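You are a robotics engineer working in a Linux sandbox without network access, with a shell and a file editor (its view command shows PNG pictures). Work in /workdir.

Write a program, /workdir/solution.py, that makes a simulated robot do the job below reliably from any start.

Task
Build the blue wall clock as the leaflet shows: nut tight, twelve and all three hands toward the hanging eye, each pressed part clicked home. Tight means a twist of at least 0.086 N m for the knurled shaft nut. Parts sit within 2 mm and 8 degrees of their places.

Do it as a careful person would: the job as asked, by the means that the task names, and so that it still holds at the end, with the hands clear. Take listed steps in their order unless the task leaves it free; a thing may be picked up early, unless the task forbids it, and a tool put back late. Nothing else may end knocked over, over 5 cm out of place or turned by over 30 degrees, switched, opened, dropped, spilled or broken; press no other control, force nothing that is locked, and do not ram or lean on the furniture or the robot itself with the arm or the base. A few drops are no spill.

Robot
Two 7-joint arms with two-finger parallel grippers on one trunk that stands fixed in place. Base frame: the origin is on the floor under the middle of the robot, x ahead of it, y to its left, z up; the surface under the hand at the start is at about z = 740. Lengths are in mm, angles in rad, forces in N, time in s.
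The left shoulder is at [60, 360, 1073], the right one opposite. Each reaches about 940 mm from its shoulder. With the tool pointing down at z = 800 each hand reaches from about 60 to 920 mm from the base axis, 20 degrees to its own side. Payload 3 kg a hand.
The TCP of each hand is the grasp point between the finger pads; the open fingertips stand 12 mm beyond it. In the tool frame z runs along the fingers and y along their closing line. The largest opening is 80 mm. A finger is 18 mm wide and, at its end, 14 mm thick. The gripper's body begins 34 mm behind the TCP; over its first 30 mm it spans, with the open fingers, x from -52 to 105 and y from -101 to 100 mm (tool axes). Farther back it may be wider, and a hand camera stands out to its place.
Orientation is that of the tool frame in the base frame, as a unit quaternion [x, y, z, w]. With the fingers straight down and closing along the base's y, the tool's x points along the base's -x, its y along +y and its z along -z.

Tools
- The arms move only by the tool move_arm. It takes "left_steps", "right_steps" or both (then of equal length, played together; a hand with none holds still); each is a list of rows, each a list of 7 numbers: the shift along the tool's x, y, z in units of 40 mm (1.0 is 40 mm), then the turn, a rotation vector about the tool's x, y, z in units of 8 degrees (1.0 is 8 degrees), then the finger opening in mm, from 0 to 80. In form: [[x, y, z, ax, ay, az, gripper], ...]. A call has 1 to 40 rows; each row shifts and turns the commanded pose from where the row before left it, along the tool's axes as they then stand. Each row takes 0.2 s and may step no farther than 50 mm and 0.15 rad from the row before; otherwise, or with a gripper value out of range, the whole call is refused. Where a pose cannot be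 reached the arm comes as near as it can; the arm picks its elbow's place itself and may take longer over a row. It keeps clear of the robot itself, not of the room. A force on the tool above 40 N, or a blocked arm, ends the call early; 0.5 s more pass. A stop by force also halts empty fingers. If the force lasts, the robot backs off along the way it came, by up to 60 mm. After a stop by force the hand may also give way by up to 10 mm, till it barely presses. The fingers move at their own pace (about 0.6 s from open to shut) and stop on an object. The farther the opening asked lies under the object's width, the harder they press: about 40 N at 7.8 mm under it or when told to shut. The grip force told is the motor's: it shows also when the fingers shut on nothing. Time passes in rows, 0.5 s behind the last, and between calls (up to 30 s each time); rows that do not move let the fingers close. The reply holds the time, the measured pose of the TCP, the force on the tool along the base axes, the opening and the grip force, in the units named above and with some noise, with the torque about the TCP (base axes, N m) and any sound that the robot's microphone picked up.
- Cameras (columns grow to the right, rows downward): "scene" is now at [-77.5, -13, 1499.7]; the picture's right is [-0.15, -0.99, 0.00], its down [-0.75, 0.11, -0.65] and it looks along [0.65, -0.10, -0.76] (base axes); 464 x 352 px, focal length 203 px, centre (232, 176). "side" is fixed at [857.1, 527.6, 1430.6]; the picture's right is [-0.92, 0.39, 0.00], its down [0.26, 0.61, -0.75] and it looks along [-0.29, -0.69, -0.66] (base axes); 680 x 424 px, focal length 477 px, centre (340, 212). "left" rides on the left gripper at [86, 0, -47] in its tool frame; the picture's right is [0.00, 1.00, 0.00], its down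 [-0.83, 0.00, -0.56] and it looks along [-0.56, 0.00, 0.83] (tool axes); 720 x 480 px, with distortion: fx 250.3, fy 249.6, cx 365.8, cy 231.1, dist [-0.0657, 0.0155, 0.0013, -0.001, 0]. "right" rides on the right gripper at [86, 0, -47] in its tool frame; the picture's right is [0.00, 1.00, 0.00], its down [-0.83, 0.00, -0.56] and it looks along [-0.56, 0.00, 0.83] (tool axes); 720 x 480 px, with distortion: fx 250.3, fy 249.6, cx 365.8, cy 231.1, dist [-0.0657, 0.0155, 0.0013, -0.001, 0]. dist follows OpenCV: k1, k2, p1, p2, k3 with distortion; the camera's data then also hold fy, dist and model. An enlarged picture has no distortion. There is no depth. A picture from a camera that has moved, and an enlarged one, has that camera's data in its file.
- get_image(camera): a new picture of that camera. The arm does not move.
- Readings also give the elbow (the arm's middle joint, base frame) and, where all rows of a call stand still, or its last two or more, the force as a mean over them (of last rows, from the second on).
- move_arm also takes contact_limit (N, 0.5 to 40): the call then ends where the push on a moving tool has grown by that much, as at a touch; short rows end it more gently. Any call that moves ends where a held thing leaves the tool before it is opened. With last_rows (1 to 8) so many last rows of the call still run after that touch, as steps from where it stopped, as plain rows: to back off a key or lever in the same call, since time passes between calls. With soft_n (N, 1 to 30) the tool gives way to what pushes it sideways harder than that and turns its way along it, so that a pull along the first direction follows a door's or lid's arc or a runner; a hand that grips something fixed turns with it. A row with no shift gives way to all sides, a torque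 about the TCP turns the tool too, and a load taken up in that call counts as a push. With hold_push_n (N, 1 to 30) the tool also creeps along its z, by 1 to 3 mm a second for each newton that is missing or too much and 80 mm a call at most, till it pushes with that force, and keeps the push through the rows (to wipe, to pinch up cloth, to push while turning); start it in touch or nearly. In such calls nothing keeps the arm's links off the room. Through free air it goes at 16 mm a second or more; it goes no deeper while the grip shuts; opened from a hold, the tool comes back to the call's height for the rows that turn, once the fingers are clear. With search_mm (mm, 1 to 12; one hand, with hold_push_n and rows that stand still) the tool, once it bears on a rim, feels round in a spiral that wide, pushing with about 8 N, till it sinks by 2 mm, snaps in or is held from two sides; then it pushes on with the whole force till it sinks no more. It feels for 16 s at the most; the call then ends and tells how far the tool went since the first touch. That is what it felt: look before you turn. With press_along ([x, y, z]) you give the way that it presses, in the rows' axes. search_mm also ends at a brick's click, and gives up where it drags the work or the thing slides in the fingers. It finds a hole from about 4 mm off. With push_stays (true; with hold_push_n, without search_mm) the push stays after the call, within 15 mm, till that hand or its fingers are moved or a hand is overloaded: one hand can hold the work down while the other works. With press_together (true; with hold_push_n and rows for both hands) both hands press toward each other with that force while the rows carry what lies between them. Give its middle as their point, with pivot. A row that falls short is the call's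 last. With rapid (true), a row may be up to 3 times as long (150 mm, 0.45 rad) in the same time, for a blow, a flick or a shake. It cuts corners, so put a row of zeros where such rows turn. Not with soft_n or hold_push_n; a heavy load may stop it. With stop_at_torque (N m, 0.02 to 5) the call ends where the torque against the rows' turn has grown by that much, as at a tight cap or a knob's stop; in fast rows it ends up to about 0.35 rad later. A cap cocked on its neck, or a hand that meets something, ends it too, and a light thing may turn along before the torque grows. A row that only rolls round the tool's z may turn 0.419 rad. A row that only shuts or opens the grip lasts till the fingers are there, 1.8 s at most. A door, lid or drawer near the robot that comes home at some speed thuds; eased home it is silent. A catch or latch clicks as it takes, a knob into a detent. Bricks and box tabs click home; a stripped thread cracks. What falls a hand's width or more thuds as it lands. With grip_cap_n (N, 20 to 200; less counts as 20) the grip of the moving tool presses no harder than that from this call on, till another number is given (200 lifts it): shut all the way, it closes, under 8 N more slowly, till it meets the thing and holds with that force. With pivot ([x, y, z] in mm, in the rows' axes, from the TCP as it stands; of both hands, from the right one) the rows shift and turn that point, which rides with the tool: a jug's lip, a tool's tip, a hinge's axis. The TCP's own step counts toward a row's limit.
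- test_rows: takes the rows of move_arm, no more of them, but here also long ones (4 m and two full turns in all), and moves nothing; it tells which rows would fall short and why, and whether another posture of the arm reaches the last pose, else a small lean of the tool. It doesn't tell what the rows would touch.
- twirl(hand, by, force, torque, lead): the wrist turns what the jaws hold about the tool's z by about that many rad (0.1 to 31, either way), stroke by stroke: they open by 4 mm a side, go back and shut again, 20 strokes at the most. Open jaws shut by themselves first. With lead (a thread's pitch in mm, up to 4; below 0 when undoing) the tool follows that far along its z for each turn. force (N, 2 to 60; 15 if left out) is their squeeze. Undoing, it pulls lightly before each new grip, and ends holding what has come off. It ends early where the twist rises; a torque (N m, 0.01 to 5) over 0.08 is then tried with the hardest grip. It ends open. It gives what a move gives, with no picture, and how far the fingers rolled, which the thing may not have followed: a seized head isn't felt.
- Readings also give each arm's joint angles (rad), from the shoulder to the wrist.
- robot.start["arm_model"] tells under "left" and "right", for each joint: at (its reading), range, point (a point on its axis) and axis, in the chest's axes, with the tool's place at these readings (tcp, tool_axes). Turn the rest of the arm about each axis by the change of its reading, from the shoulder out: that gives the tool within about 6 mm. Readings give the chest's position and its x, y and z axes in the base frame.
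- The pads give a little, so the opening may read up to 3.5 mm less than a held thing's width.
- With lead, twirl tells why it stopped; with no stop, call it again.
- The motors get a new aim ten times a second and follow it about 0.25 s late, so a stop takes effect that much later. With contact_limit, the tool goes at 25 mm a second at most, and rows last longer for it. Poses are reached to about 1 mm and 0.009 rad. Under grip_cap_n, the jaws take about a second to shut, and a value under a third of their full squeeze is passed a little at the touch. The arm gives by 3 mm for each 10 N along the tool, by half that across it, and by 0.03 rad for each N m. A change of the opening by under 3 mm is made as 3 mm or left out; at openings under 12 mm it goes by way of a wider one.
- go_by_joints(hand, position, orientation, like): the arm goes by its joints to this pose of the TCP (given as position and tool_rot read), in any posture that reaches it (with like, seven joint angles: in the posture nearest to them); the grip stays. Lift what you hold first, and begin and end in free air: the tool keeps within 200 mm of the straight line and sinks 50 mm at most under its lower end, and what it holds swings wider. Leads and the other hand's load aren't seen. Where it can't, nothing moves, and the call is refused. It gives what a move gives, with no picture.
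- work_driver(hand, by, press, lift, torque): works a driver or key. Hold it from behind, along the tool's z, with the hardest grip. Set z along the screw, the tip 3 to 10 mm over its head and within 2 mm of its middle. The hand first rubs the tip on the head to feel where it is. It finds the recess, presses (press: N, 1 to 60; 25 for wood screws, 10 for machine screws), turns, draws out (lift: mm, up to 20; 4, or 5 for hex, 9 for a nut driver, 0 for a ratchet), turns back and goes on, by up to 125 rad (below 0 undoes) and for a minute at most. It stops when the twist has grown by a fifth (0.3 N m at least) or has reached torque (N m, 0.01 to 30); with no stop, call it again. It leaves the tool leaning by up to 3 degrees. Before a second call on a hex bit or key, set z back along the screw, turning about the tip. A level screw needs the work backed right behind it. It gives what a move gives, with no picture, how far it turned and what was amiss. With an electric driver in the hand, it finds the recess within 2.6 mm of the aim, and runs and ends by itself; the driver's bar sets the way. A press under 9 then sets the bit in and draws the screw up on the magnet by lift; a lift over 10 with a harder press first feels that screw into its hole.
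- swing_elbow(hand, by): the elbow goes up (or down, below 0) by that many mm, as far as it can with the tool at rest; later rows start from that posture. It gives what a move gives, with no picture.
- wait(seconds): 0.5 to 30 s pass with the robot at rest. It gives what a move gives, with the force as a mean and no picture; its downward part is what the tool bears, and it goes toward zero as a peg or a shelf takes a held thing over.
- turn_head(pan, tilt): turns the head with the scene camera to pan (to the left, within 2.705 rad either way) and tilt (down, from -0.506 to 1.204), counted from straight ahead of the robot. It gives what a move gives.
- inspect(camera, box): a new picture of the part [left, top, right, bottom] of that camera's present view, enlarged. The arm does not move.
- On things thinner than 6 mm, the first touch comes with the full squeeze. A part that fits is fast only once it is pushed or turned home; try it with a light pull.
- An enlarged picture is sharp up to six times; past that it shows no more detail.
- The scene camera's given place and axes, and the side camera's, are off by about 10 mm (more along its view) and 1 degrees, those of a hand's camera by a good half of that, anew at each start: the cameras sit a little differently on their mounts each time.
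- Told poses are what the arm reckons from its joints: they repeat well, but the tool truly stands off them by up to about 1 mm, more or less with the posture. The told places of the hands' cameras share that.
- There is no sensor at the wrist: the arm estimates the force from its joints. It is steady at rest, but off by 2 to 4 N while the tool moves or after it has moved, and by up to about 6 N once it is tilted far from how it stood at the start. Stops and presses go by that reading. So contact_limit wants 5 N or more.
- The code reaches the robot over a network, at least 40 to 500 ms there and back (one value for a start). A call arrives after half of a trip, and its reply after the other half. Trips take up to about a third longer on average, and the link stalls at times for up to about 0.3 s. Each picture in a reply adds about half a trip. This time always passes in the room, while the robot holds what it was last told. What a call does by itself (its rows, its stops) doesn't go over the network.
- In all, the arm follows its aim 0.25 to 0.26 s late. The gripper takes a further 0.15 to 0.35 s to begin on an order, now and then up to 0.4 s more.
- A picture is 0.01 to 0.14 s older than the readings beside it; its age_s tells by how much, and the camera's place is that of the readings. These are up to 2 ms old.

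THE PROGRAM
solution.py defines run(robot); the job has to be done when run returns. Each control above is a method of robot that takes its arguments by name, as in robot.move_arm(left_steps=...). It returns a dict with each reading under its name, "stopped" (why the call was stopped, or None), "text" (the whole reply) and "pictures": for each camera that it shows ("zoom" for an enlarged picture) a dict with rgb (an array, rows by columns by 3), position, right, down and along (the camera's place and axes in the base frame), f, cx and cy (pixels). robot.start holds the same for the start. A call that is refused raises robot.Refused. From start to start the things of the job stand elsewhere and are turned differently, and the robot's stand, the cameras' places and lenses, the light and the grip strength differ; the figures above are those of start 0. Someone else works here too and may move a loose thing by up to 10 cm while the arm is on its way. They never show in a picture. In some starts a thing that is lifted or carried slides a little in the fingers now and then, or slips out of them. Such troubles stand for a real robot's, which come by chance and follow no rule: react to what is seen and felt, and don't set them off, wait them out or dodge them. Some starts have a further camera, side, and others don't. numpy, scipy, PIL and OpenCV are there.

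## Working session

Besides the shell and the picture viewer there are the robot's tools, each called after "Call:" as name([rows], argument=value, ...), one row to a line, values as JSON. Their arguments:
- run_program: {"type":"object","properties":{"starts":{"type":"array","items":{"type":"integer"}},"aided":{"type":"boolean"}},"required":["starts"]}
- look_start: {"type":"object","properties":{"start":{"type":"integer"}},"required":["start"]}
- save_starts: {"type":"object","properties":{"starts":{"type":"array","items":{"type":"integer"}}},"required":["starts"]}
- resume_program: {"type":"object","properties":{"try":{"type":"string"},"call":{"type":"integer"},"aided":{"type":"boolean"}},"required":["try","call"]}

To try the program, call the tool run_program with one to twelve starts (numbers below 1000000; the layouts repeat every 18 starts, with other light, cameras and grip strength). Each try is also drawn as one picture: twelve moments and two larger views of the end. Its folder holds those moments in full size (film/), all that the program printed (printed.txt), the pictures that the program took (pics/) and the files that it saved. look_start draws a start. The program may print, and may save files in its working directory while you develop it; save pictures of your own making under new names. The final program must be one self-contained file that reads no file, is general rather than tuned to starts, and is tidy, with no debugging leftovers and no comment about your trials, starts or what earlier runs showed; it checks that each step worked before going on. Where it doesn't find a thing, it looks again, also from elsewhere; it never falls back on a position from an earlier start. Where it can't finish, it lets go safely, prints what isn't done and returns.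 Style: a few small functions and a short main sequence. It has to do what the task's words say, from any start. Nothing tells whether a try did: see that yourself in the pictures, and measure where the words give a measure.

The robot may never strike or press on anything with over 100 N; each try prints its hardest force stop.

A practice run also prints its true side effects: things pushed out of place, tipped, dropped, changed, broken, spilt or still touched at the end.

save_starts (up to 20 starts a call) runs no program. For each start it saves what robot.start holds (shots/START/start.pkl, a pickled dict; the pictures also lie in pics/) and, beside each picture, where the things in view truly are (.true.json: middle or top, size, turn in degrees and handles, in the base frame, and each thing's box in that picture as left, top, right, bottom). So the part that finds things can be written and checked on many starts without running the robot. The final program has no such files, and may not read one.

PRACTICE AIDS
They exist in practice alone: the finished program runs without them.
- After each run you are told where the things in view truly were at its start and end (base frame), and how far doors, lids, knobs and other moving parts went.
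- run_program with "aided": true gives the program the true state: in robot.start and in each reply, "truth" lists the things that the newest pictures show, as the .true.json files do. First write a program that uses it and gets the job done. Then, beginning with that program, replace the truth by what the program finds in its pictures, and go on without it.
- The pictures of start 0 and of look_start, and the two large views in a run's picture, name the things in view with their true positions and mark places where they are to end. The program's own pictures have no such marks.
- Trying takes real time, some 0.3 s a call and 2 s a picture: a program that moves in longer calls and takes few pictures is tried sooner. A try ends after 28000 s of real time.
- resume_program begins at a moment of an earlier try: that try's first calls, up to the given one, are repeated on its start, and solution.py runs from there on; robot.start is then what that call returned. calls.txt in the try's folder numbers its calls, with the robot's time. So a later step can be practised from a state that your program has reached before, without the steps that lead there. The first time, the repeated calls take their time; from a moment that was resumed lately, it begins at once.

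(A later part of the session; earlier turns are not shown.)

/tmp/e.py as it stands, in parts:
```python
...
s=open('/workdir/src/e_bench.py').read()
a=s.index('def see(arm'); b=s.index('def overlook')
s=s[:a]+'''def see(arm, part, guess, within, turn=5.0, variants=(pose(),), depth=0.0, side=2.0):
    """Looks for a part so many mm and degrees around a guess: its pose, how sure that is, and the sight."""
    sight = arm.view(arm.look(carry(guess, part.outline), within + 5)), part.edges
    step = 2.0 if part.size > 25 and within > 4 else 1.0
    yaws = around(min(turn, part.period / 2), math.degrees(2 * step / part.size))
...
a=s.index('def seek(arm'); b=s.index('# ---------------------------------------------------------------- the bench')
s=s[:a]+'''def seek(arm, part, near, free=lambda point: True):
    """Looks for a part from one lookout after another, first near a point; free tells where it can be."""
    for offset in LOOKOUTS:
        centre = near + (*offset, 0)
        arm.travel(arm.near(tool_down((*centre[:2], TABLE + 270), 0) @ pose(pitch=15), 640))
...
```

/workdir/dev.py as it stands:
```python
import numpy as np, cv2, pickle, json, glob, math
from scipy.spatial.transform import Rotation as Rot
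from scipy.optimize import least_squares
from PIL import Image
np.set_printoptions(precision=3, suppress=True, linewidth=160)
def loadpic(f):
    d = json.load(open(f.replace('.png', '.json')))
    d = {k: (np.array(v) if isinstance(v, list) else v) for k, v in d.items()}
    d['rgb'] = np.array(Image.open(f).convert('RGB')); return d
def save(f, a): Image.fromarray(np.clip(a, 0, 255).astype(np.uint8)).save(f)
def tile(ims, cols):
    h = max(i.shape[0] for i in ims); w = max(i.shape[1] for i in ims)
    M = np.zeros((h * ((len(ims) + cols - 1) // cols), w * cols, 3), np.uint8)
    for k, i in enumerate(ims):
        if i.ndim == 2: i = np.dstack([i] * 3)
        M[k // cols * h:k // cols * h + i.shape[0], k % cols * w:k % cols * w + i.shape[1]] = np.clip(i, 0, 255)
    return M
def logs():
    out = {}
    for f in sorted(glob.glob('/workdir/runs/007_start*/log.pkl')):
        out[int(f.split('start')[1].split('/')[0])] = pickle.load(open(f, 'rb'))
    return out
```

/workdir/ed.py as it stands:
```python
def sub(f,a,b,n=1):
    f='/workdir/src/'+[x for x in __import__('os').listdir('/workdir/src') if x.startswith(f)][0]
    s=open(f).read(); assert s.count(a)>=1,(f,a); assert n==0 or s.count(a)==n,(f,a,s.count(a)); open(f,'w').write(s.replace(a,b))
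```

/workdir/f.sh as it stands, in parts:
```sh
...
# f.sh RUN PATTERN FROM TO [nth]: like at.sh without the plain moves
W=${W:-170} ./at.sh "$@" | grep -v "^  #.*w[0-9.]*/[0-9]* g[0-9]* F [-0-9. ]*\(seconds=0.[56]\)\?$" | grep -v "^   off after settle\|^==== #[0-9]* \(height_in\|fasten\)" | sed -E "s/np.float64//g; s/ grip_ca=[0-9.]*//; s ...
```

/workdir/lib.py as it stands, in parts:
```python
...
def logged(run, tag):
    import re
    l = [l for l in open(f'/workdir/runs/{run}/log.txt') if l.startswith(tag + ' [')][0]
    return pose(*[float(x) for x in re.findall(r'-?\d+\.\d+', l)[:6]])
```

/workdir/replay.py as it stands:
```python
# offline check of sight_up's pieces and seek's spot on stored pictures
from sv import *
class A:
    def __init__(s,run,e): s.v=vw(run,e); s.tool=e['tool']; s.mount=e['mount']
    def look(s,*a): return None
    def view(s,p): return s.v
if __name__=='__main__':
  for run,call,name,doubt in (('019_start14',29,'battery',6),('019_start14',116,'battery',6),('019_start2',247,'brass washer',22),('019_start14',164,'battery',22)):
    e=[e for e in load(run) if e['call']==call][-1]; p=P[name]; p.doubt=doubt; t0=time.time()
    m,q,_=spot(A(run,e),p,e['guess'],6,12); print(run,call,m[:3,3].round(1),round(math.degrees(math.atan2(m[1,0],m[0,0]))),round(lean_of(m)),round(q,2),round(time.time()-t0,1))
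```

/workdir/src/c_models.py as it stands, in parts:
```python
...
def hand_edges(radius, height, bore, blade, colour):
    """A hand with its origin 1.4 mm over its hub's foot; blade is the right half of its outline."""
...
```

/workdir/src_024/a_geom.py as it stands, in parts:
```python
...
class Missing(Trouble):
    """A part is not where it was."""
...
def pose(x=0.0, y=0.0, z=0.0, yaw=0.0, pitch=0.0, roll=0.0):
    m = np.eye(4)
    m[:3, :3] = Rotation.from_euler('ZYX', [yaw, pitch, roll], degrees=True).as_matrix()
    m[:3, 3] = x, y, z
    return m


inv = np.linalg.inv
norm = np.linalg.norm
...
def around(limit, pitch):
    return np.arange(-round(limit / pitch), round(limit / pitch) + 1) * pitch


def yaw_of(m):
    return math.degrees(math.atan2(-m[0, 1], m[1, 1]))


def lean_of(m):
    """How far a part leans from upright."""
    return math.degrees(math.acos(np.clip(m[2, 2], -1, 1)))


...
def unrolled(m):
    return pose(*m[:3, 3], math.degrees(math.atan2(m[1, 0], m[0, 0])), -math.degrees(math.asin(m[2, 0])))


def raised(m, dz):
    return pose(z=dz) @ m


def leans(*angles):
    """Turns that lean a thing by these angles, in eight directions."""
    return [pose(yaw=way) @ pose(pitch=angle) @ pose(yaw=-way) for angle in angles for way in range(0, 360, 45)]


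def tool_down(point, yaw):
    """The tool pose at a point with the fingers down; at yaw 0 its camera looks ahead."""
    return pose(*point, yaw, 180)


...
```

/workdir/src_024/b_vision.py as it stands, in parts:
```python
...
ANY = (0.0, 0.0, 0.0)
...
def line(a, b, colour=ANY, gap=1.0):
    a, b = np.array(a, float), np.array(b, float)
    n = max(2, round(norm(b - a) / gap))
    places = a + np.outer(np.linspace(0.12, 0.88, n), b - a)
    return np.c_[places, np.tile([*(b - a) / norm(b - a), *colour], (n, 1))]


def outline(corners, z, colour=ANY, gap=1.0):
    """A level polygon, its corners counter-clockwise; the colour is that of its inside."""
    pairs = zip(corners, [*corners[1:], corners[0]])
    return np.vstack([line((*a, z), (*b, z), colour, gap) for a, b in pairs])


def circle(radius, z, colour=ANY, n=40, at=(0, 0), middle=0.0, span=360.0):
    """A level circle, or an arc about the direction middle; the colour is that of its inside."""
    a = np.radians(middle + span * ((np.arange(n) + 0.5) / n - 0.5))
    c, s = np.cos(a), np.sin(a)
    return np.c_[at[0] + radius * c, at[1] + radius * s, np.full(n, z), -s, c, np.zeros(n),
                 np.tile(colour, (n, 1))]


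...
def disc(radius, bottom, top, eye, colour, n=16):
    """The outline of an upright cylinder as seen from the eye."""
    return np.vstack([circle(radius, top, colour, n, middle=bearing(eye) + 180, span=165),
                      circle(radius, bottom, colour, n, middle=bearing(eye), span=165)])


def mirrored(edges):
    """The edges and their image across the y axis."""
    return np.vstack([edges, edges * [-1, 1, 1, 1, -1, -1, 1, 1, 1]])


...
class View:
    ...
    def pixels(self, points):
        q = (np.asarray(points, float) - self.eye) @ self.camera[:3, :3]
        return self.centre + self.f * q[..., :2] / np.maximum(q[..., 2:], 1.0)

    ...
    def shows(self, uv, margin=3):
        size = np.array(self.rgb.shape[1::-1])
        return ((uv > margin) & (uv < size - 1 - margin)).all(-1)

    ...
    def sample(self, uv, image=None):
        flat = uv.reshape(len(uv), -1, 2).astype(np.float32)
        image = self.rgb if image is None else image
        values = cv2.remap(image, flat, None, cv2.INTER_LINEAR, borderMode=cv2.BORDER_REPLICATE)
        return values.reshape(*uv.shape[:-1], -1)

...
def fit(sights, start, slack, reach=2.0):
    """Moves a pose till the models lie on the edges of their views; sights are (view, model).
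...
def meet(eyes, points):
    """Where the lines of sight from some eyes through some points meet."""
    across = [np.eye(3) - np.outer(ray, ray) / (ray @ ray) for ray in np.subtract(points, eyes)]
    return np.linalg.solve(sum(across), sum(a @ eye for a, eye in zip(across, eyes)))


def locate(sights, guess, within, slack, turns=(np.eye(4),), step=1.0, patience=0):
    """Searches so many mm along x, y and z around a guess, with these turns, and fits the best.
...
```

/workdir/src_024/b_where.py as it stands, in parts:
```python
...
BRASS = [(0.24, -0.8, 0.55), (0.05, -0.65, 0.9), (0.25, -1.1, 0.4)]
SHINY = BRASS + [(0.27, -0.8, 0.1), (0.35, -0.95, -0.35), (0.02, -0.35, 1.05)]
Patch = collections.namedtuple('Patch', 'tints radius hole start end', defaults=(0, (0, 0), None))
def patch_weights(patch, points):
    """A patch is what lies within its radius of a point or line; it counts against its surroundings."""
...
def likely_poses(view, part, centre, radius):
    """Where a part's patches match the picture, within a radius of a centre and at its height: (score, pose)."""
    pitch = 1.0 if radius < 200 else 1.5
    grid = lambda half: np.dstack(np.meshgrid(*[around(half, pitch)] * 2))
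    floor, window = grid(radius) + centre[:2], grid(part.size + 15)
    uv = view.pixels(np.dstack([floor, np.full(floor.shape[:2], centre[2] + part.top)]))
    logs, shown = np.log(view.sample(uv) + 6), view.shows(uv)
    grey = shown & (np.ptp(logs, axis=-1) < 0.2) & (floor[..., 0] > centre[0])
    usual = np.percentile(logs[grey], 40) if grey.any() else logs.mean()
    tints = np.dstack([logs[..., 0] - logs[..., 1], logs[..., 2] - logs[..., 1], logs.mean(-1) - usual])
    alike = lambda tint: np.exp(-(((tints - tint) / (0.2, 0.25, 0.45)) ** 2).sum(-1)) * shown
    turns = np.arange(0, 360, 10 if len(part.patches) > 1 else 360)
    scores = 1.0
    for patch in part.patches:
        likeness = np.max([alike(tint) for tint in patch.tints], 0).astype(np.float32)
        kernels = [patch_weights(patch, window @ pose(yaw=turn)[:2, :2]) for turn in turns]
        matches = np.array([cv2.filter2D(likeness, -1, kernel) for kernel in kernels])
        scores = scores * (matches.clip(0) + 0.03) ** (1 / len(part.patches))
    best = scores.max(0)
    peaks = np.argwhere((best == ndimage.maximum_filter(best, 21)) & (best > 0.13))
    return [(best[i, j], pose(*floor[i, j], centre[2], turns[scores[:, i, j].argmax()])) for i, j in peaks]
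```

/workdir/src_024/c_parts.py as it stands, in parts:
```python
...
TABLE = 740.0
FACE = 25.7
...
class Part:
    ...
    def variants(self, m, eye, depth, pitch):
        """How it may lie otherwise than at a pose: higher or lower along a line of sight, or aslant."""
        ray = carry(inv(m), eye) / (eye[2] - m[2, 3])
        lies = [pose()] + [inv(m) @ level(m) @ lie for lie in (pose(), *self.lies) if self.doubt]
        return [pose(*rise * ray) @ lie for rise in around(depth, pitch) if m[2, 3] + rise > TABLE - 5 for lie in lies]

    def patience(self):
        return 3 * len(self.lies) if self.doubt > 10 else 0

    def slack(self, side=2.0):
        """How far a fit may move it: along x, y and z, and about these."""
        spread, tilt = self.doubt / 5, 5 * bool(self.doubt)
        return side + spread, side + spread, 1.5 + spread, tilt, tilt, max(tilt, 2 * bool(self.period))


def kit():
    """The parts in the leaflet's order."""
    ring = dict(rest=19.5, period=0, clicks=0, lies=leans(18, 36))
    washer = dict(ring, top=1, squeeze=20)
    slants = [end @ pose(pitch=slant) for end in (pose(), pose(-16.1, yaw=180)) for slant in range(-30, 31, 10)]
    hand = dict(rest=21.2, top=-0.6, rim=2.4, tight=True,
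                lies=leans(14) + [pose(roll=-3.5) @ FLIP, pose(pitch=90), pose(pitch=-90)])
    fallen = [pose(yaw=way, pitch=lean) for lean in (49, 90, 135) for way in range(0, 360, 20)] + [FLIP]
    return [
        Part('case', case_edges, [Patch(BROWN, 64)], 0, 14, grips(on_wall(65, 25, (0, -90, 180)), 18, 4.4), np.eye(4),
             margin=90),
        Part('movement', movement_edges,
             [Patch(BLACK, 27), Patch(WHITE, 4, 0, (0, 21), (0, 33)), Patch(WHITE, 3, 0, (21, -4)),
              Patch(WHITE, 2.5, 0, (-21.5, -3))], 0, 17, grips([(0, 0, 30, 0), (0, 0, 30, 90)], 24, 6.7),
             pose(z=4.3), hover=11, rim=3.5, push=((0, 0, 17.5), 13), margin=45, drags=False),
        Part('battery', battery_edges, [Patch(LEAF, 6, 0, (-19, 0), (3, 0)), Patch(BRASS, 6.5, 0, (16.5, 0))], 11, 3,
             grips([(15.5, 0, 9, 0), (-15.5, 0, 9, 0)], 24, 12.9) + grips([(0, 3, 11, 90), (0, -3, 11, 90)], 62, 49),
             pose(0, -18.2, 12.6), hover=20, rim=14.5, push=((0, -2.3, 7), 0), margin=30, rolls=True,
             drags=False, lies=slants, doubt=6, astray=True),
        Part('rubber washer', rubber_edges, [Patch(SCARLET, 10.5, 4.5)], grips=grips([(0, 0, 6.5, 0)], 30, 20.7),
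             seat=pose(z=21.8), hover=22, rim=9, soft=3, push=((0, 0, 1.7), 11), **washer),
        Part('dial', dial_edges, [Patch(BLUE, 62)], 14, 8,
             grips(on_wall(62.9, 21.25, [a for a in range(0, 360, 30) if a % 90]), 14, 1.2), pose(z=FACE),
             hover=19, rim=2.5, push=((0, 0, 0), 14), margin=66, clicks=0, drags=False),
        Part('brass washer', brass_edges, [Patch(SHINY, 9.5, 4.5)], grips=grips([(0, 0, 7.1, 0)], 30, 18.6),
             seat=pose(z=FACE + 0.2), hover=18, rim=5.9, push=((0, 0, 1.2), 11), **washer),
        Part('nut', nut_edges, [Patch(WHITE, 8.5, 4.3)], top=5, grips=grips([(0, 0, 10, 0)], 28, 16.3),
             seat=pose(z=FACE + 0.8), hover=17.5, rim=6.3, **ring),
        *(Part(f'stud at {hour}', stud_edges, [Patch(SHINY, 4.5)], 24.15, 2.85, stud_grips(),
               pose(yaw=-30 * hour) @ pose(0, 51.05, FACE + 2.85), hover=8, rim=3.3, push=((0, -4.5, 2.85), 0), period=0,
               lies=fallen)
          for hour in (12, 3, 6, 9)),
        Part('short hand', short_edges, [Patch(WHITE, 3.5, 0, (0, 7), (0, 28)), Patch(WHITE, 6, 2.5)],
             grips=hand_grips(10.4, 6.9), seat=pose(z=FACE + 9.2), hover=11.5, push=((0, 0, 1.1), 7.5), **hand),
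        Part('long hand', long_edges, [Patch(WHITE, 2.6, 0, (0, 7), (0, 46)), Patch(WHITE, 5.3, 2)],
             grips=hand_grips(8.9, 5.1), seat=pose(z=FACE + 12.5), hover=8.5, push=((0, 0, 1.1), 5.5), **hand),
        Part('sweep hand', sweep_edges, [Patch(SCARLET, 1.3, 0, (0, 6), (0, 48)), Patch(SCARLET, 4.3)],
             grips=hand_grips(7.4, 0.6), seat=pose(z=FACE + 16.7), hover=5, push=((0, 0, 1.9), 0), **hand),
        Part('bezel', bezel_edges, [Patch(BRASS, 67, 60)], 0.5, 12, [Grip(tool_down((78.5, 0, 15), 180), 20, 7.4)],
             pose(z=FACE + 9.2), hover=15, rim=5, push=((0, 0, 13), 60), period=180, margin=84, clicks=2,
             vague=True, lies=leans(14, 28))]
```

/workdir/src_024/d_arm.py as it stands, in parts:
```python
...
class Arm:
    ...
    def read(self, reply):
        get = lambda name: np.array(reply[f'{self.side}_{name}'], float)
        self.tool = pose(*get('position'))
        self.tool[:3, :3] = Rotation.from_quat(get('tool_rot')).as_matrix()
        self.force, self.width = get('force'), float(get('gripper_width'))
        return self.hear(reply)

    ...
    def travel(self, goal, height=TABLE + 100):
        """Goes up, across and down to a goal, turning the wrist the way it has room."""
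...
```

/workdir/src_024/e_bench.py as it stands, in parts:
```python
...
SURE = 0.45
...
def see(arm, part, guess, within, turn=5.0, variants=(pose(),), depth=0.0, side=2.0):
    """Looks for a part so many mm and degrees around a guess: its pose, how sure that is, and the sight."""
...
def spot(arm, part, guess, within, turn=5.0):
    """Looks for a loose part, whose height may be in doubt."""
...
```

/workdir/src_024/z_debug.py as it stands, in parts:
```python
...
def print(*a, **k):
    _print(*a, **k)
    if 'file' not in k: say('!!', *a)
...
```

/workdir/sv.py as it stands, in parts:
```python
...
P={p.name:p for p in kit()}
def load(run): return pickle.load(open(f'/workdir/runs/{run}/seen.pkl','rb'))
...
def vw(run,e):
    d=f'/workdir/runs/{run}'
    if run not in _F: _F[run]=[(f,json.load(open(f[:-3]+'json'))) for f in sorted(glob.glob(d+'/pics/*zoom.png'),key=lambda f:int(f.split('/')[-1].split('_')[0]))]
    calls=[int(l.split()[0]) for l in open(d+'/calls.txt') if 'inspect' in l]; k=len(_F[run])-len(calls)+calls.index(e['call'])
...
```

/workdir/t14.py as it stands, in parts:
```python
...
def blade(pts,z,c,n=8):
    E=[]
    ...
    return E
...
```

```bash
cd /workdir && python3 - <<'E'
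from ed import sub
sub('c_m','''    """A hand with its origin 1.4 mm over its hub's foot; blade is the right half of its outline."""
    def edges(eye):
        above = eye[2] > 0
        inside = np.multiply(colour, 1 if above else -1)
        far, near, face = (-1.4, height - 1.4, -0.6) if above else (height - 1.4, -1.4, -1.4)
        half = np.vstack([line((*a, face), (*b, face), inside, 3) for a, b in zip(blade, blade[1:])])
        return np.vstack([disc(radius, far, near, eye, inside), circle(bore, near, ANY, 12 if bore else 0), mirrored(half)])
''','''    """A hand with its origin 1.4 mm over its hub's foot; blade is the right half of its outline.

    Its bore widens toward the foot, and a narrow one is closed at the top.
    """
    def edges(eye):
        above = eye[2] > 0
        inside = np.multiply(colour, 1 if above else -1)
        far, near, face = (-1.4, height - 1.4, -0.6) if above else (height - 1.4, -1.4, -1.4)
        half = np.vstack([line((*a, face), (*b, face), inside, 3) for a, b in zip(blade, blade[1:])])
        mouth = circle(bore, near, ANY, 12 * (bore > 1)) if above else circle(bore + CH, near, ANY, 12)
        return np.vstack([disc(radius, far, near, eye, inside), mouth, mirrored(half)])
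''')
sub('c_m','sweep_edges = hand_edges(4.35, 3.5, 0,','sweep_edges = hand_edges(4.35, 3.5, 0.85,')
sub('c_m','EYE = 85.5\n','EYE = 85.5\nCH = 0.9\n')
sub('e_','''    arm.travel(arm.near(raised(tool_down(centre, yaw), 55 + 0.75 * radius) @ pose(x=0.3 * radius - 62)))
''','''    height = max(centre[2] + 55 + 0.75 * radius, TABLE + 70)
    arm.travel(arm.near(tool_down((*centre[:2], height), yaw) @ pose(x=0.3 * radius - 62)))
''')
sub('e_','''        arm.travel(raised(near, 24 + part.doubt / 4), 0)
        second, agree, beside = see(arm, part, first, 1, 0, part.variants(first, above[0].eye, 3 + part.doubt / 3, 1.5))
        if agree > SURE - 0.15:
            met = pose(*meet([above[0].eye, beside[0].eye], [first[:3, 3], second[:3, 3]]) - second[:3, 3]) @ second
            m = max((fit([above, beside], start, part.slack(), 1) for start in (met, second)), key=lambda pair: pair[1])[0]
            return straight(unrolled(m) if part.rolls else m)
    raise Missing('it is not where it was')
''','''        arm.travel(raised(near, 24 + part.doubt / 4), arm.tool[2, 3])
        second, agree, beside = see(arm, part, first, 1, 0, part.variants(first, above[0].eye, 3 + part.doubt / 3, 1.5))
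        if agree > SURE - 0.15:
            m = reconcile(part, [above, beside], [first, second])
            return straight(unrolled(m) if part.rolls else m)
    raise Missing('it is not where it was')
''')
sub('e_','''def sight_up(arm''','''def reconcile(part, sights, poses):
    """The pose that fits two sights best, each of which has given a pose of its own."""
    point = meet([view.eye for view, _ in sights], [m[:3, 3] for m in poses])
    starts = [poses[1]] + [pose(*point - m[:3, 3]) @ m for m in poses]
    found = [fit(sights, start, part.slack(), 1) for start in starts]
    if part.doubt:
        lies = part.variants(starts[1], sights[0][0].eye, 0, 1)
        found.append(locate(sights, starts[1], (1, 1, 2), part.slack(), lies, patience=part.patience()))
    return max(found, key=lambda pair: pair[1])[0]


def sight_up(arm''')
E
cat > t39.py <<'E'
# replay of two-view sightings of fallen parts against the truth printed in the logs
from replay import *
import re
def cases(pat,kinds):
    for f in sorted(glob.glob(pat+'/log.txt')):
        L=open(f).read().replace('np.float64','').split('\n'); run=f.split('/')[1]
        for i,l in enumerate(L):
            if l.startswith('   truth'):
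                rec=[x for x in L[:i] if x.startswith('====') and 'recover' in x][-1]; name=rec.split('recover ')[1].split(' clock')[0]
                if name.split()[0] not in kinds: continue
                su=[int(x.split()[0][4:]) for x in L[max(0,i-5):i] if x.startswith('see#') and 'sight_up' in x]
                T=[(eval(a),float(b),int(c)) for a,b,c in re.findall(r"\('[^']*%s[^']*', (\[.*?\]), (\S+), (\d+)\)"%name.split()[0],l)]
                if len(su)==2 and T: yield run,name,su,T
def two(run,calls,doubt=22):
    e1,e2=[[e for e in load(run) if e['call']==c][-1] for c in calls]; p=P[e1['name']]; p.doubt=doubt
    first,q1,above=spot(A(run,e1),p,e1['guess'],8)
    second,q2,beside=see(A(run,e2),p,first,1,0,p.variants(first,above[0].eye,3+p.doubt/3,1.5))
    m=reconcile(p,[above,beside],[first,second]); return first,second,m,q1,q2,fit([above,beside],m,(.01,)*3+(0,)*3,.1)[1]
if __name__=='__main__':
  bad=n=0
  for run,name,su,T in cases(sys.argv[1],sys.argv[2].split(',')):
    if run=='024_start198' and su[0]>1000: continue
    if run=='024_start214' and su[0]>800 and 'short' in name: continue
    t0=time.time(); a,b,m,q1,q2,q=two(run,su); t=min(T,key=lambda t:norm(np.subtract(t[0],m[:3,3])))
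    wrong=abs(lean_of(m)-t[2])>15; bad+=wrong; n+=1
    print(run,name,su,'true lean',t[2],'z',t[0][2],'| %.0f %.0f %.0f z%.1f q %.2f %.2f %.2f'%(lean_of(a),lean_of(b),lean_of(m),m[2,3],q1,q2,q),'%.0fs'%(time.time()-t0),'WRONG'*int(wrong),flush=True)
  print(bad,'wrong of',n)
E
cat lib.py | head -12; timeout 560 python3 -u t39.py 'runs/02[134]_start*' short,long,sweep 2>&1 | tail -70
```

```text
from dev import *
for _f in sorted(glob.glob('/workdir/src/[a-f]_*.py')): exec(open(_f).read())
NOM = pose(86.2, 0, -47.4); NOM[:3, :3] = Rot.from_euler('zxy', [90, 0, -34.27], degrees=True).as_matrix()
def toolof(e):
    c = e['pic']; m = np.eye(4); m[:3, :3] = Rot.from_matrix(np.c_[c['right'], c['down'], c['along']]).as_matrix() @ NOM[:3, :3].T
    m[:3, 3] = e['rep'][e['arm'] + '_position']; return m
def draw(view, m, model, crop=None, zoom=1):
    im = np.clip(view.rgb, 0, 255).astype(np.uint8).copy()
    E = placed(m, model(carry(inv(m), view.eye)))
    off, st, uv, n = view.edge_offsets(E, 3)
    x0 = y0 = 0
    if crop is not None:
021_start5 short hand [120, 122] true lean 176 z 741.0 | 5 175 176 z741.8 q 0.84 0.85 0.68 1s 
023_start4 short hand [849, 851] true lean 176 z 741.0 | 16 175 177 z743.0 q 0.79 0.85 0.78 1s 
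023_start4 sweep hand [990, 992] true lean 176 z 741.0 | 20 175 177 z744.2 q 0.84 0.93 0.90 1s 
023_start8 short hand [970, 972] true lean 0 z 750.0 | 4 1 1 z751.4 q 1.00 0.97 0.81 1s 
023_start8 short hand [1002, 1004] true lean 0 z 750.0 | 4 1 1 z751.3 q 0.95 0.97 0.61 1s 
023_start8 short hand [1047, 1049] true lean 0 z 750.0 | 3 1 0 z752.0 q 0.92 0.95 0.88 1s 
023_start8 long hand [1106, 1108] true lean 31 z 780.0 | 26 31 32 z770.1 q 0.73 0.95 0.74 1s 
023_start8 long hand [1133, 1135] true lean 32 z 779.0 | 30 32 33 z769.8 q 0.66 0.98 0.81 1s 
023_start8 long hand [1156, 1158] true lean 32 z 779.0 | 30 32 33 z769.5 q 0.69 0.95 0.77 1s 
023_start8 long hand [1193, 1195] true lean 31 z 785.0 | 30 31 32 z776.0 q 0.89 0.37 0.66 1s 
023_start9 sweep hand [807, 809] true lean 176 z 741.0 | 19 175 176 z744.3 q 0.77 0.86 0.80 1s 
023_start9 sweep hand [827, 829] true lean 176 z 741.0 | 19 176 176 z743.2 q 0.88 0.84 0.72 1s 
024_start198 short hand [898, 900] true lean 0 z 741.0 | 9 1 2 z741.5 q 0.76 1.00 0.71 1s 
024_start198 short hand [917, 919] true lean 0 z 741.0 | 8 1 2 z741.2 q 0.81 0.98 0.76 1s 
024_start198 short hand [962, 964] true lean 0 z 741.0 | 8 1 0 z741.9 q 0.79 0.77 0.73 1s 
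024_start199 short hand [765, 767] true lean 176 z 766.0 | 16 14 22 z760.8 q 0.82 0.34 0.47 1s WRONG
024_start199 short hand [814, 816] true lean 176 z 766.0 | 17 175 176 z767.6 q 0.76 0.76 0.70 1s 
024_start199 short hand [857, 859] true lean 176 z 766.0 | 13 177 177 z767.2 q 0.77 0.75 0.70 1s 
024_start199 short hand [894, 896] true lean 176 z 766.0 | 19 178 177 z767.4 q 0.77 0.68 0.69 1s 
024_start199 short hand [943, 945] true lean 176 z 766.0 | 177 177 177 z767.8 q 0.76 0.75 0.71 1s 
024_start199 short hand [983, 985] true lean 178 z 767.0 | 12 178 179 z766.9 q 0.79 0.72 0.62 1s 
024_start199 short hand [1020, 1022] true lean 176 z 766.0 | 18 177 177 z767.2 q 0.76 0.82 0.76 1s 
024_start199 short hand [1066, 1068] true lean 176 z 766.0 | 13 177 177 z766.9 q 0.76 0.79 0.73 1s 
024_start199 short hand [1117, 1119] true lean 176 z 766.0 | 19 177 177 z767.7 q 0.76 0.77 0.55 1s 
024_start199 long hand [1155, 1157] true lean 0 z 741.0 | 2 1 1 z741.6 q 0.96 1.00 0.97 1s 
024_start204 sweep hand [843, 845] true lean 176 z 768.0 | 10 14 12 z769.9 q 0.88 1.00 0.87 1s WRONG
024_start204 sweep hand [1126, 1128] true lean 176 z 767.0 | 5 175 11 z768.6 q 0.75 0.88 0.83 1s WRONG
024_start204 sweep hand [1191, 1193] true lean 176 z 767.0 | 11 14 12 z768.7 q 0.77 0.86 0.92 1s WRONG
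024_start209 sweep hand [805, 807] true lean 0 z 742.0 | 6 1 3 z742.3 q 0.95 0.98 0.80 1s 
024_start210 short hand [606, 608] true lean 0 z 741.0 | 5 1 1 z742.2 q 0.82 0.97 0.77 1s 
024_start210 long hand [655, 657] true lean 0 z 750.0 | 2 1 0 z750.8 q 0.97 1.00 0.82 1s 
024_start210 sweep hand [732, 734] true lean 176 z 741.0 | 18 175 176 z743.9 q 0.84 0.96 0.91 1s 
024_start210 sweep hand [750, 752] true lean 176 z 741.0 | 17 174 174 z743.2 q 0.84 0.96 0.90 1s 
024_start210 sweep hand [780, 782] true lean 176 z 741.0 | 17 174 176 z743.9 q 0.89 0.96 0.93 1s 
024_start213 sweep hand [991, 993] true lean 0 z 742.0 | 1 1 1 z742.3 q 0.97 0.97 0.97 1s 
024_start214 short hand [744, 746] true lean 0 z 741.0 | 3 1 0 z742.1 q 0.77 0.56 0.62 1s 
024_start214 short hand [764, 766] true lean 0 z 741.0 | 3 1 0 z742.7 q 0.79 0.58 0.59 1s 
024_start214 short hand [800, 802] true lean 0 z 741.0 | 6 0 9 z742.9 q 0.73 0.48 0.45 1s 
024_start214 long hand [1039, 1041] true lean 0 z 760.0 | 2 1 1 z761.8 q 1.00 0.95 0.93 1s 
024_start214 long hand [1077, 1079] true lean 0 z 741.0 | 11 1 1 z741.5 q 0.84 0.93 0.80 1s 
024_start214 sweep hand [1118, 1120] true lean 0 z 761.0 | 3 1 0 z762.2 q 0.98 0.98 0.98 1s 
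024_start215 short hand [601, 603] true lean 0 z 741.0 | 4 1 2 z740.6 q 0.92 0.97 0.76 1s 
024_start215 short hand [621, 623] true lean 0 z 741.0 | 1 1 1 z741.9 q 0.82 0.97 0.86 1s 
024_start215 short hand [657, 659] true lean 0 z 741.0 | 3 1 0 z742.3 q 0.89 0.94 0.92 1s 
024_start215 short hand [679, 681] true lean 0 z 741.0 | 3 1 1 z741.3 q 0.89 0.92 0.69 1s 
024_start215 short hand [717, 719] true lean 0 z 741.0 | 15 1 1 z740.9 q 0.76 0.81 0.59 1s 
024_start215 short hand [741, 743] true lean 0 z 741.0 | 11 1 2 z740.8 q 0.79 0.76 0.73 1s 
024_start215 short hand [798, 800] true lean 0 z 741.0 | 3 1 1 z741.6 q 0.95 0.97 0.74 1s 
024_start215 long hand [838, 840] true lean 0 z 760.0 | 1 0 0 z760.4 q 0.95 0.95 0.96 1s 
024_start215 sweep hand [900, 902] true lean 0 z 761.0 | 2 1 2 z760.0 q 0.78 0.89 0.68 1s 
4 wrong of 50
```

```bash
cd /workdir && python3 - <<'E'
from ed import sub
sub('c_m','EYE = 85.5\nCH = 0.9\n','EYE = 85.5\n')
sub('c_m','circle(bore + CH, near','circle(bore + 0.9, near')
# --- parts
sub('c_p','''seat=pose(z=21.8), hover=22, rim=9, soft=3,''','''seat=pose(z=21.8), hover=22, rim=12.5, soft=3,''')
sub('c_p','''seat=pose(z=FACE + 0.2), hover=18, rim=5.9,''','''seat=pose(z=FACE + 0.2), hover=18, rim=8.6,''')
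sub('c_p','''    ring = dict(rest=19.5, period=0, clicks=0, lies=leans(18, 36))
    washer = dict(ring, top=1, squeeze=20)
''','''    ring = dict(rest=19.5, period=0, clicks=0)
    washer = dict(ring, top=1, squeeze=20, lies=leans(18, 36))
    on_edge = [pose(yaw=way, pitch=90) for way in range(0, 180, 20)]
''')
sub('c_p','''hover=17.5, rim=6.3, **ring),''','''hover=17.5, rim=6.3, lies=leans(18, 36) + on_edge, **ring),''')
sub('c_p','''             vague=True, lies=leans(14, 28))]''','''             vague=True, drags=False, lies=leans(14, 28))]''')
# --- wide search with leaning large parts
sub('b_w','''    turns = np.arange(0, 360, 10 if len(part.patches) > 1 else 360)
    scores = 1.0
    for patch in part.patches:
        likeness = np.max([alike(tint) for tint in patch.tints], 0).astype(np.float32)
        kernels = [patch_weights(patch, window @ pose(yaw=turn)[:2, :2]) for turn in turns]
''','''    turns = [pose(yaw=yaw) for yaw in range(0, 360, 10 if len(part.patches) > 1 else 360)]
    turns += [lie for lie in part.lies if part.doubt and part.size > 60]
    ray = (view.eye - centre) / (view.eye - centre)[2]
    scores = 1.0
    for patch in part.patches:
        likeness = np.max([alike(tint) for tint in patch.tints], 0).astype(np.float32)
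        kernels = [patch_weights(patch, window @ inv(turn[:2, :2] - np.outer(ray[:2], turn[2, :2])).T) for turn in turns]
''')
sub('b_w','''pose(*floor[i, j], centre[2], turns[scores[:, i, j].argmax()])) for i, j in peaks]''','''pose(*floor[i, j], centre[2]) @ turns[scores[:, i, j].argmax()]) for i, j in peaks]


def wood_near(view, point, height):
    """Points around a point where the picture shows a broad piece of wood, taken to be at this height."""
    points = np.dstack([*np.meshgrid(*[around(90, 3)] * 2), np.zeros((61, 61))]) + (*point[:2], height)
    uv = view.pixels(points)
    red, _, blue = np.log(view.sample(uv) + 6).transpose(2, 0, 1)
    return points[ndimage.binary_opening((red - blue > 0.3) & view.shows(uv), np.ones((5, 5)))]''')
E
cat > t40.py <<'E'
from replay import *
ims=[]
for run,c in (('024_start215',598),('024_start210',729),('024_start214',725),('024_start214',761),('024_start198',946),('024_start212',297),('024_start213',653),('024_start211',973),('024_start199',413),('024_start208',242),('024_start204',33),('024_start209',33)):
    es=[e for e in load(run) if e['kind']=='wide']; e=min(es,key=lambda e:abs(e['call']-c)); v=vw(run,e)
    pts=wood_near(v,e['centre'],749); im=np.clip(v.rgb,0,255).astype(np.uint8).copy()
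    for u in v.pixels(pts): cv2.circle(im,(int(u[0]),int(u[1])),1,(0,255,0),-1)
    lg=np.log(v.rgb+6); d=lg[...,0]-lg[...,2]; print(run,np.percentile(d,(10,30,50,70,90)).round(2))
    ims.append(cv2.resize(im,(460,306),interpolation=cv2.INTER_AREA))
Image.fromarray(np.vstack([np.hstack(ims[k:k+3]) for k in range(0,12,3)])).save('/tmp/a.png')
for run,cs in (('024_start211',(973,976,979,982,985)),('024_start213',(1038,1041,1045,1048,1051))):
  for c in cs:
    e=[e for e in load(run) if e['call']==c][-1]; p=P['bezel']; p.doubt=22; t0=time.time()
    f=sorted(likely_poses(vw(run,e),p,e['centre'],e['radius']),key=lambda a:-a[0])[:3]; print(run,c,[(round(s,2),m[:2,3].round().tolist(),round(lean_of(m))) for s,m in f],'%.1fs'%(time.time()-t0))
    if f:
        t0=time.time(); m,q,_=spot(A(run,e),p,f[0][1],14,12); print('    ',m[:3,3].round(1),'yaw %.0f lean %.0f q%.2f %.0fs'%(yaw_of(m),lean_of(m),q,time.time()-t0))
E
timeout 550 python3 -u t40.py
```

```text
024_start215 [-0.71 -0.22 -0.21 -0.1   0.43]
024_start210 [-0.03 -0.01  0.01  0.44  0.6 ]
024_start214 [-0.12 -0.1  -0.08  0.44  0.53]
024_start214 [-0.09 -0.08 -0.07  0.12  0.56]
024_start198 [-0.41 -0.12 -0.09  0.39  0.51]
024_start212 [-0.6  -0.03 -0.02 -0.    0.62]
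024_start213 [-0.03 -0.01  0.02  0.49  0.59]
024_start211 [-0.18 -0.16 -0.12  0.42  0.47]
024_start199 [-0.24  0.07  0.09  0.22  0.71]
024_start208 [-0.09 -0.06 -0.05  0.04  0.56]
024_start204 [0.01 0.06 0.17 0.6  0.71]
024_start209 [-0.07 -0.05 -0.03  0.5   0.59]
024_start211 973 [(np.float32(0.14), [690.0, 214.0], 14)] 0.1s
     [700.3 221.1 741.7] yaw -84 lean 17 q0.62 5s
024_start211 976 [] 0.1s
024_start211 979 [] 0.1s
024_start211 982 [] 0.1s
024_start211 985 [] 0.1s
024_start213 1038 [(np.float32(0.18), [655.0, 22.0], 14)] 0.1s
     [648.9  24.  769.1] yaw -83 lean 23 q0.84 6s
024_start213 1041 [(np.float32(0.18), [605.0, 28.0], 28)] 0.1s
     [611.   23.  776.6] yaw 27 lean 26 q0.37 5s
024_start213 1045 [] 0.1s
024_start213 1048 [] 0.1s
024_start213 1051 [] 0.1s
```

View /tmp/a.png

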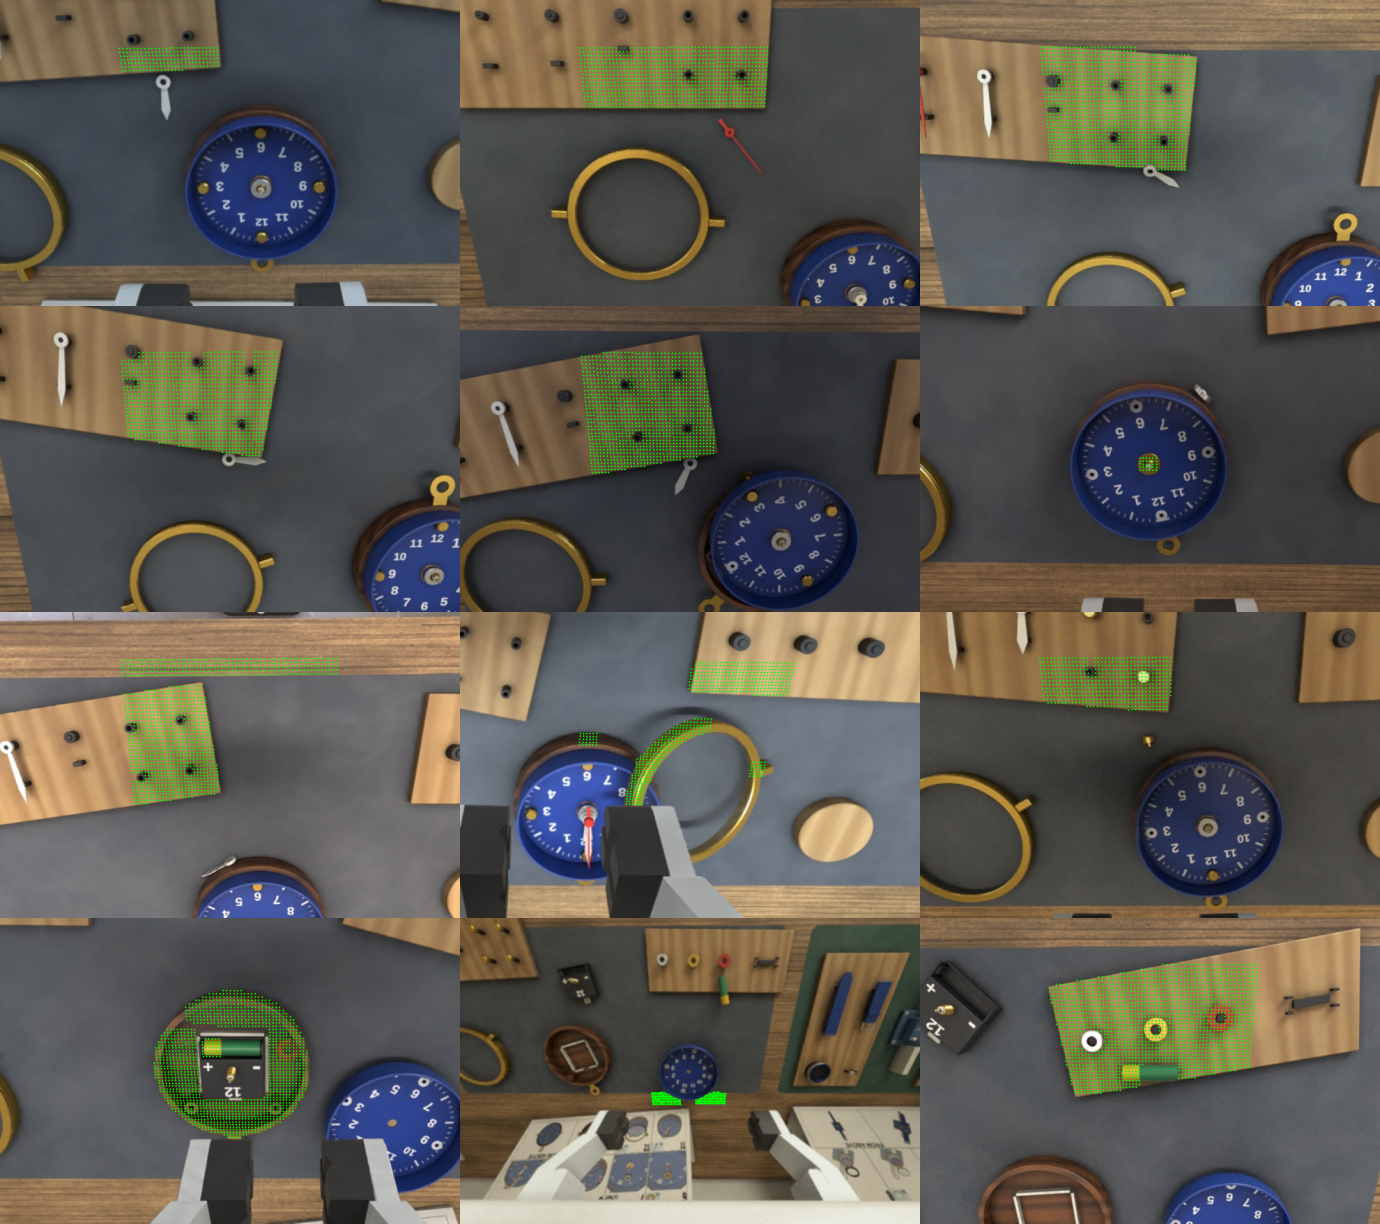

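```bash
cd /workdir && python3 - <<'E'
from ed import sub
sub('b_w','''    return points[ndimage.binary_opening((red - blue > 0.3) & view.shows(uv), np.ones((5, 5)))]''','''    warmth = red - blue - np.median([0, *(red - blue)[np.abs(red - blue) < 0.28]])
    return points[ndimage.binary_opening((warmth > 0.28) & (warmth < 0.95) & view.shows(uv), np.ones((4, 4)))]''')
E
cat > t41.py <<'E'
from replay import *
C=[('024_start211',c,22) for c in (973,976,985)]+[('024_start213',c,22) for c in (1038,1041,1051)]
for r in ('024_start214','024_start198','024_start204','024_start209','024_start199'):
    C.append((r,[e['call'] for e in load(r) if e['kind']=='wide' and e['name']=='bezel' and e['call']<100][-1],0))
p=P['bezel']
for patch in (Patch(BRASS,67,60),Patch(SHINY,67,60),Patch(SHINY,69,58),Patch(BRASS+[(0.27,-0.8,0.1)],67,60)):
    p.patches=[patch]; print(patch.radius,len(patch.tints))
    for run,c,d in C:
        e=[e for e in load(run) if e['call']==c][-1]; p.doubt=d
        f=sorted(likely_poses(vw(run,e),p,e['centre'],e['radius']),key=lambda a:-a[0])[:3]; print('  ',run[9:],c,[('%.2f'%s,*m[:2,3].round().tolist(),round(lean_of(m))) for s,m in f])
E
timeout 550 python3 -u t41.py
```

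```text
67 3
   211 973 [('0.14', 690.0, 214.0, 14)]
   211 976 []
   211 985 []
   213 1038 [('0.18', 655.0, 22.0, 14)]
   213 1041 [('0.18', 605.0, 28.0, 28)]
   213 1051 []
   214 71 [('0.37', 603.0, -57.0, 0)]
   198 68 [('0.27', 726.0, -310.0, 0)]
   204 75 [('0.56', 731.0, -154.0, 0)]
   209 75 [('0.54', 736.0, -148.0, 0)]
   199 67 [('0.44', 650.0, -227.0, 0)]
67 6
   211 973 [('0.32', 689.0, 212.0, 14), ('0.21', 662.0, 215.0, 28), ('0.19', 658.0, 233.0, 28)]
   211 976 [('0.29', 660.0, 238.0, 28), ('0.26', 634.0, 216.0, 28), ('0.22', 663.0, 201.0, 28)]
   211 985 [('0.32', 686.0, 212.0, 28), ('0.19', 640.0, 124.0, 28), ('0.18', 663.0, 136.0, 28)]
   213 1038 [('0.58', 655.0, 24.0, 14), ('0.26', 757.0, -61.0, 14), ('0.22', 757.0, -20.0, 28)]
   213 1041 [('0.32', 605.0, 28.0, 28), ('0.17', 587.0, -61.0, 28)]
   213 1051 [('0.54', 653.0, 26.0, 14), ('0.24', 597.0, -61.0, 28), ('0.24', 618.0, -61.0, 0)]
   214 71 [('0.58', 603.0, -56.0, 0)]
   198 68 [('0.45', 726.0, -310.0, 0)]
   204 75 [('0.60', 730.0, -152.0, 0), ('0.14', 619.0, -101.0, 0), ('0.13', 704.0, -32.0, 0)]
   209 75 [('0.58', 734.0, -148.0, 0)]
   199 67 [('0.61', 650.0, -227.0, 0), ('0.13', 823.0, -174.0, 0)]
69 6
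   211 973 [('0.31', 690.0, 214.0, 14), ('0.20', 662.0, 214.0, 28), ('0.19', 658.0, 232.0, 28)]
   211 976 [('0.28', 660.0, 237.0, 28), ('0.20', 663.0, 202.0, 28)]
   211 985 [('0.30', 697.0, 216.0, 14), ('0.18', 639.0, 124.0, 28), ('0.17', 661.0, 137.0, 28)]
   213 1038 [('0.54', 655.0, 24.0, 14), ('0.25', 757.0, -61.0, 28), ('0.20', 757.0, -22.0, 28)]
   213 1041 [('0.28', 606.0, 27.0, 28), ('0.26', 606.0, 46.0, 28), ('0.15', 588.0, -61.0, 28)]
   213 1051 [('0.44', 654.0, 26.0, 14), ('0.24', 597.0, -61.0, 28), ('0.20', 616.0, -61.0, 0)]
   214 71 [('0.48', 603.0, -56.0, 0)]
   198 68 [('0.38', 725.0, -310.0, 0)]
   204 75 [('0.56', 730.0, -152.0, 0), ('0.13', 620.0, -97.0, 0)]
   209 75 [('0.48', 734.0, -148.0, 0)]
   199 67 [('0.51', 649.0, -227.0, 0), ('0.14', 821.0, -174.0, 0)]
67 4
   211 973 [('0.32', 690.0, 213.0, 14), ('0.21', 662.0, 215.0, 28), ('0.19', 658.0, 233.0, 28)]
   211 976 [('0.29', 660.0, 238.0, 28), ('0.25', 634.0, 217.0, 28), ('0.21', 663.0, 201.0, 28)]
   211 985 [('0.31', 685.0, 212.0, 28), ('0.31', 697.0, 217.0, 14), ('0.18', 640.0, 125.0, 28)]
   213 1038 [('0.58', 655.0, 24.0, 14), ('0.27', 757.0, -61.0, 28), ('0.21', 757.0, -20.0, 28)]
   213 1041 [('0.33', 605.0, 28.0, 28), ('0.17', 587.0, -61.0, 28)]
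   213 1051 [('0.47', 653.0, 26.0, 14), ('0.22', 597.0, -61.0, 28), ('0.20', 618.0, -61.0, 0)]
   214 71 [('0.58', 603.0, -56.0, 0)]
   198 68 [('0.46', 726.0, -310.0, 0)]
   204 75 [('0.59', 730.0, -152.0, 0), ('0.14', 619.0, -103.0, 0), ('0.13', 704.0, -32.0, 0)]
   209 75 [('0.58', 734.0, -148.0, 0)]
   199 67 [('0.61', 650.0, -227.0, 0)]
```

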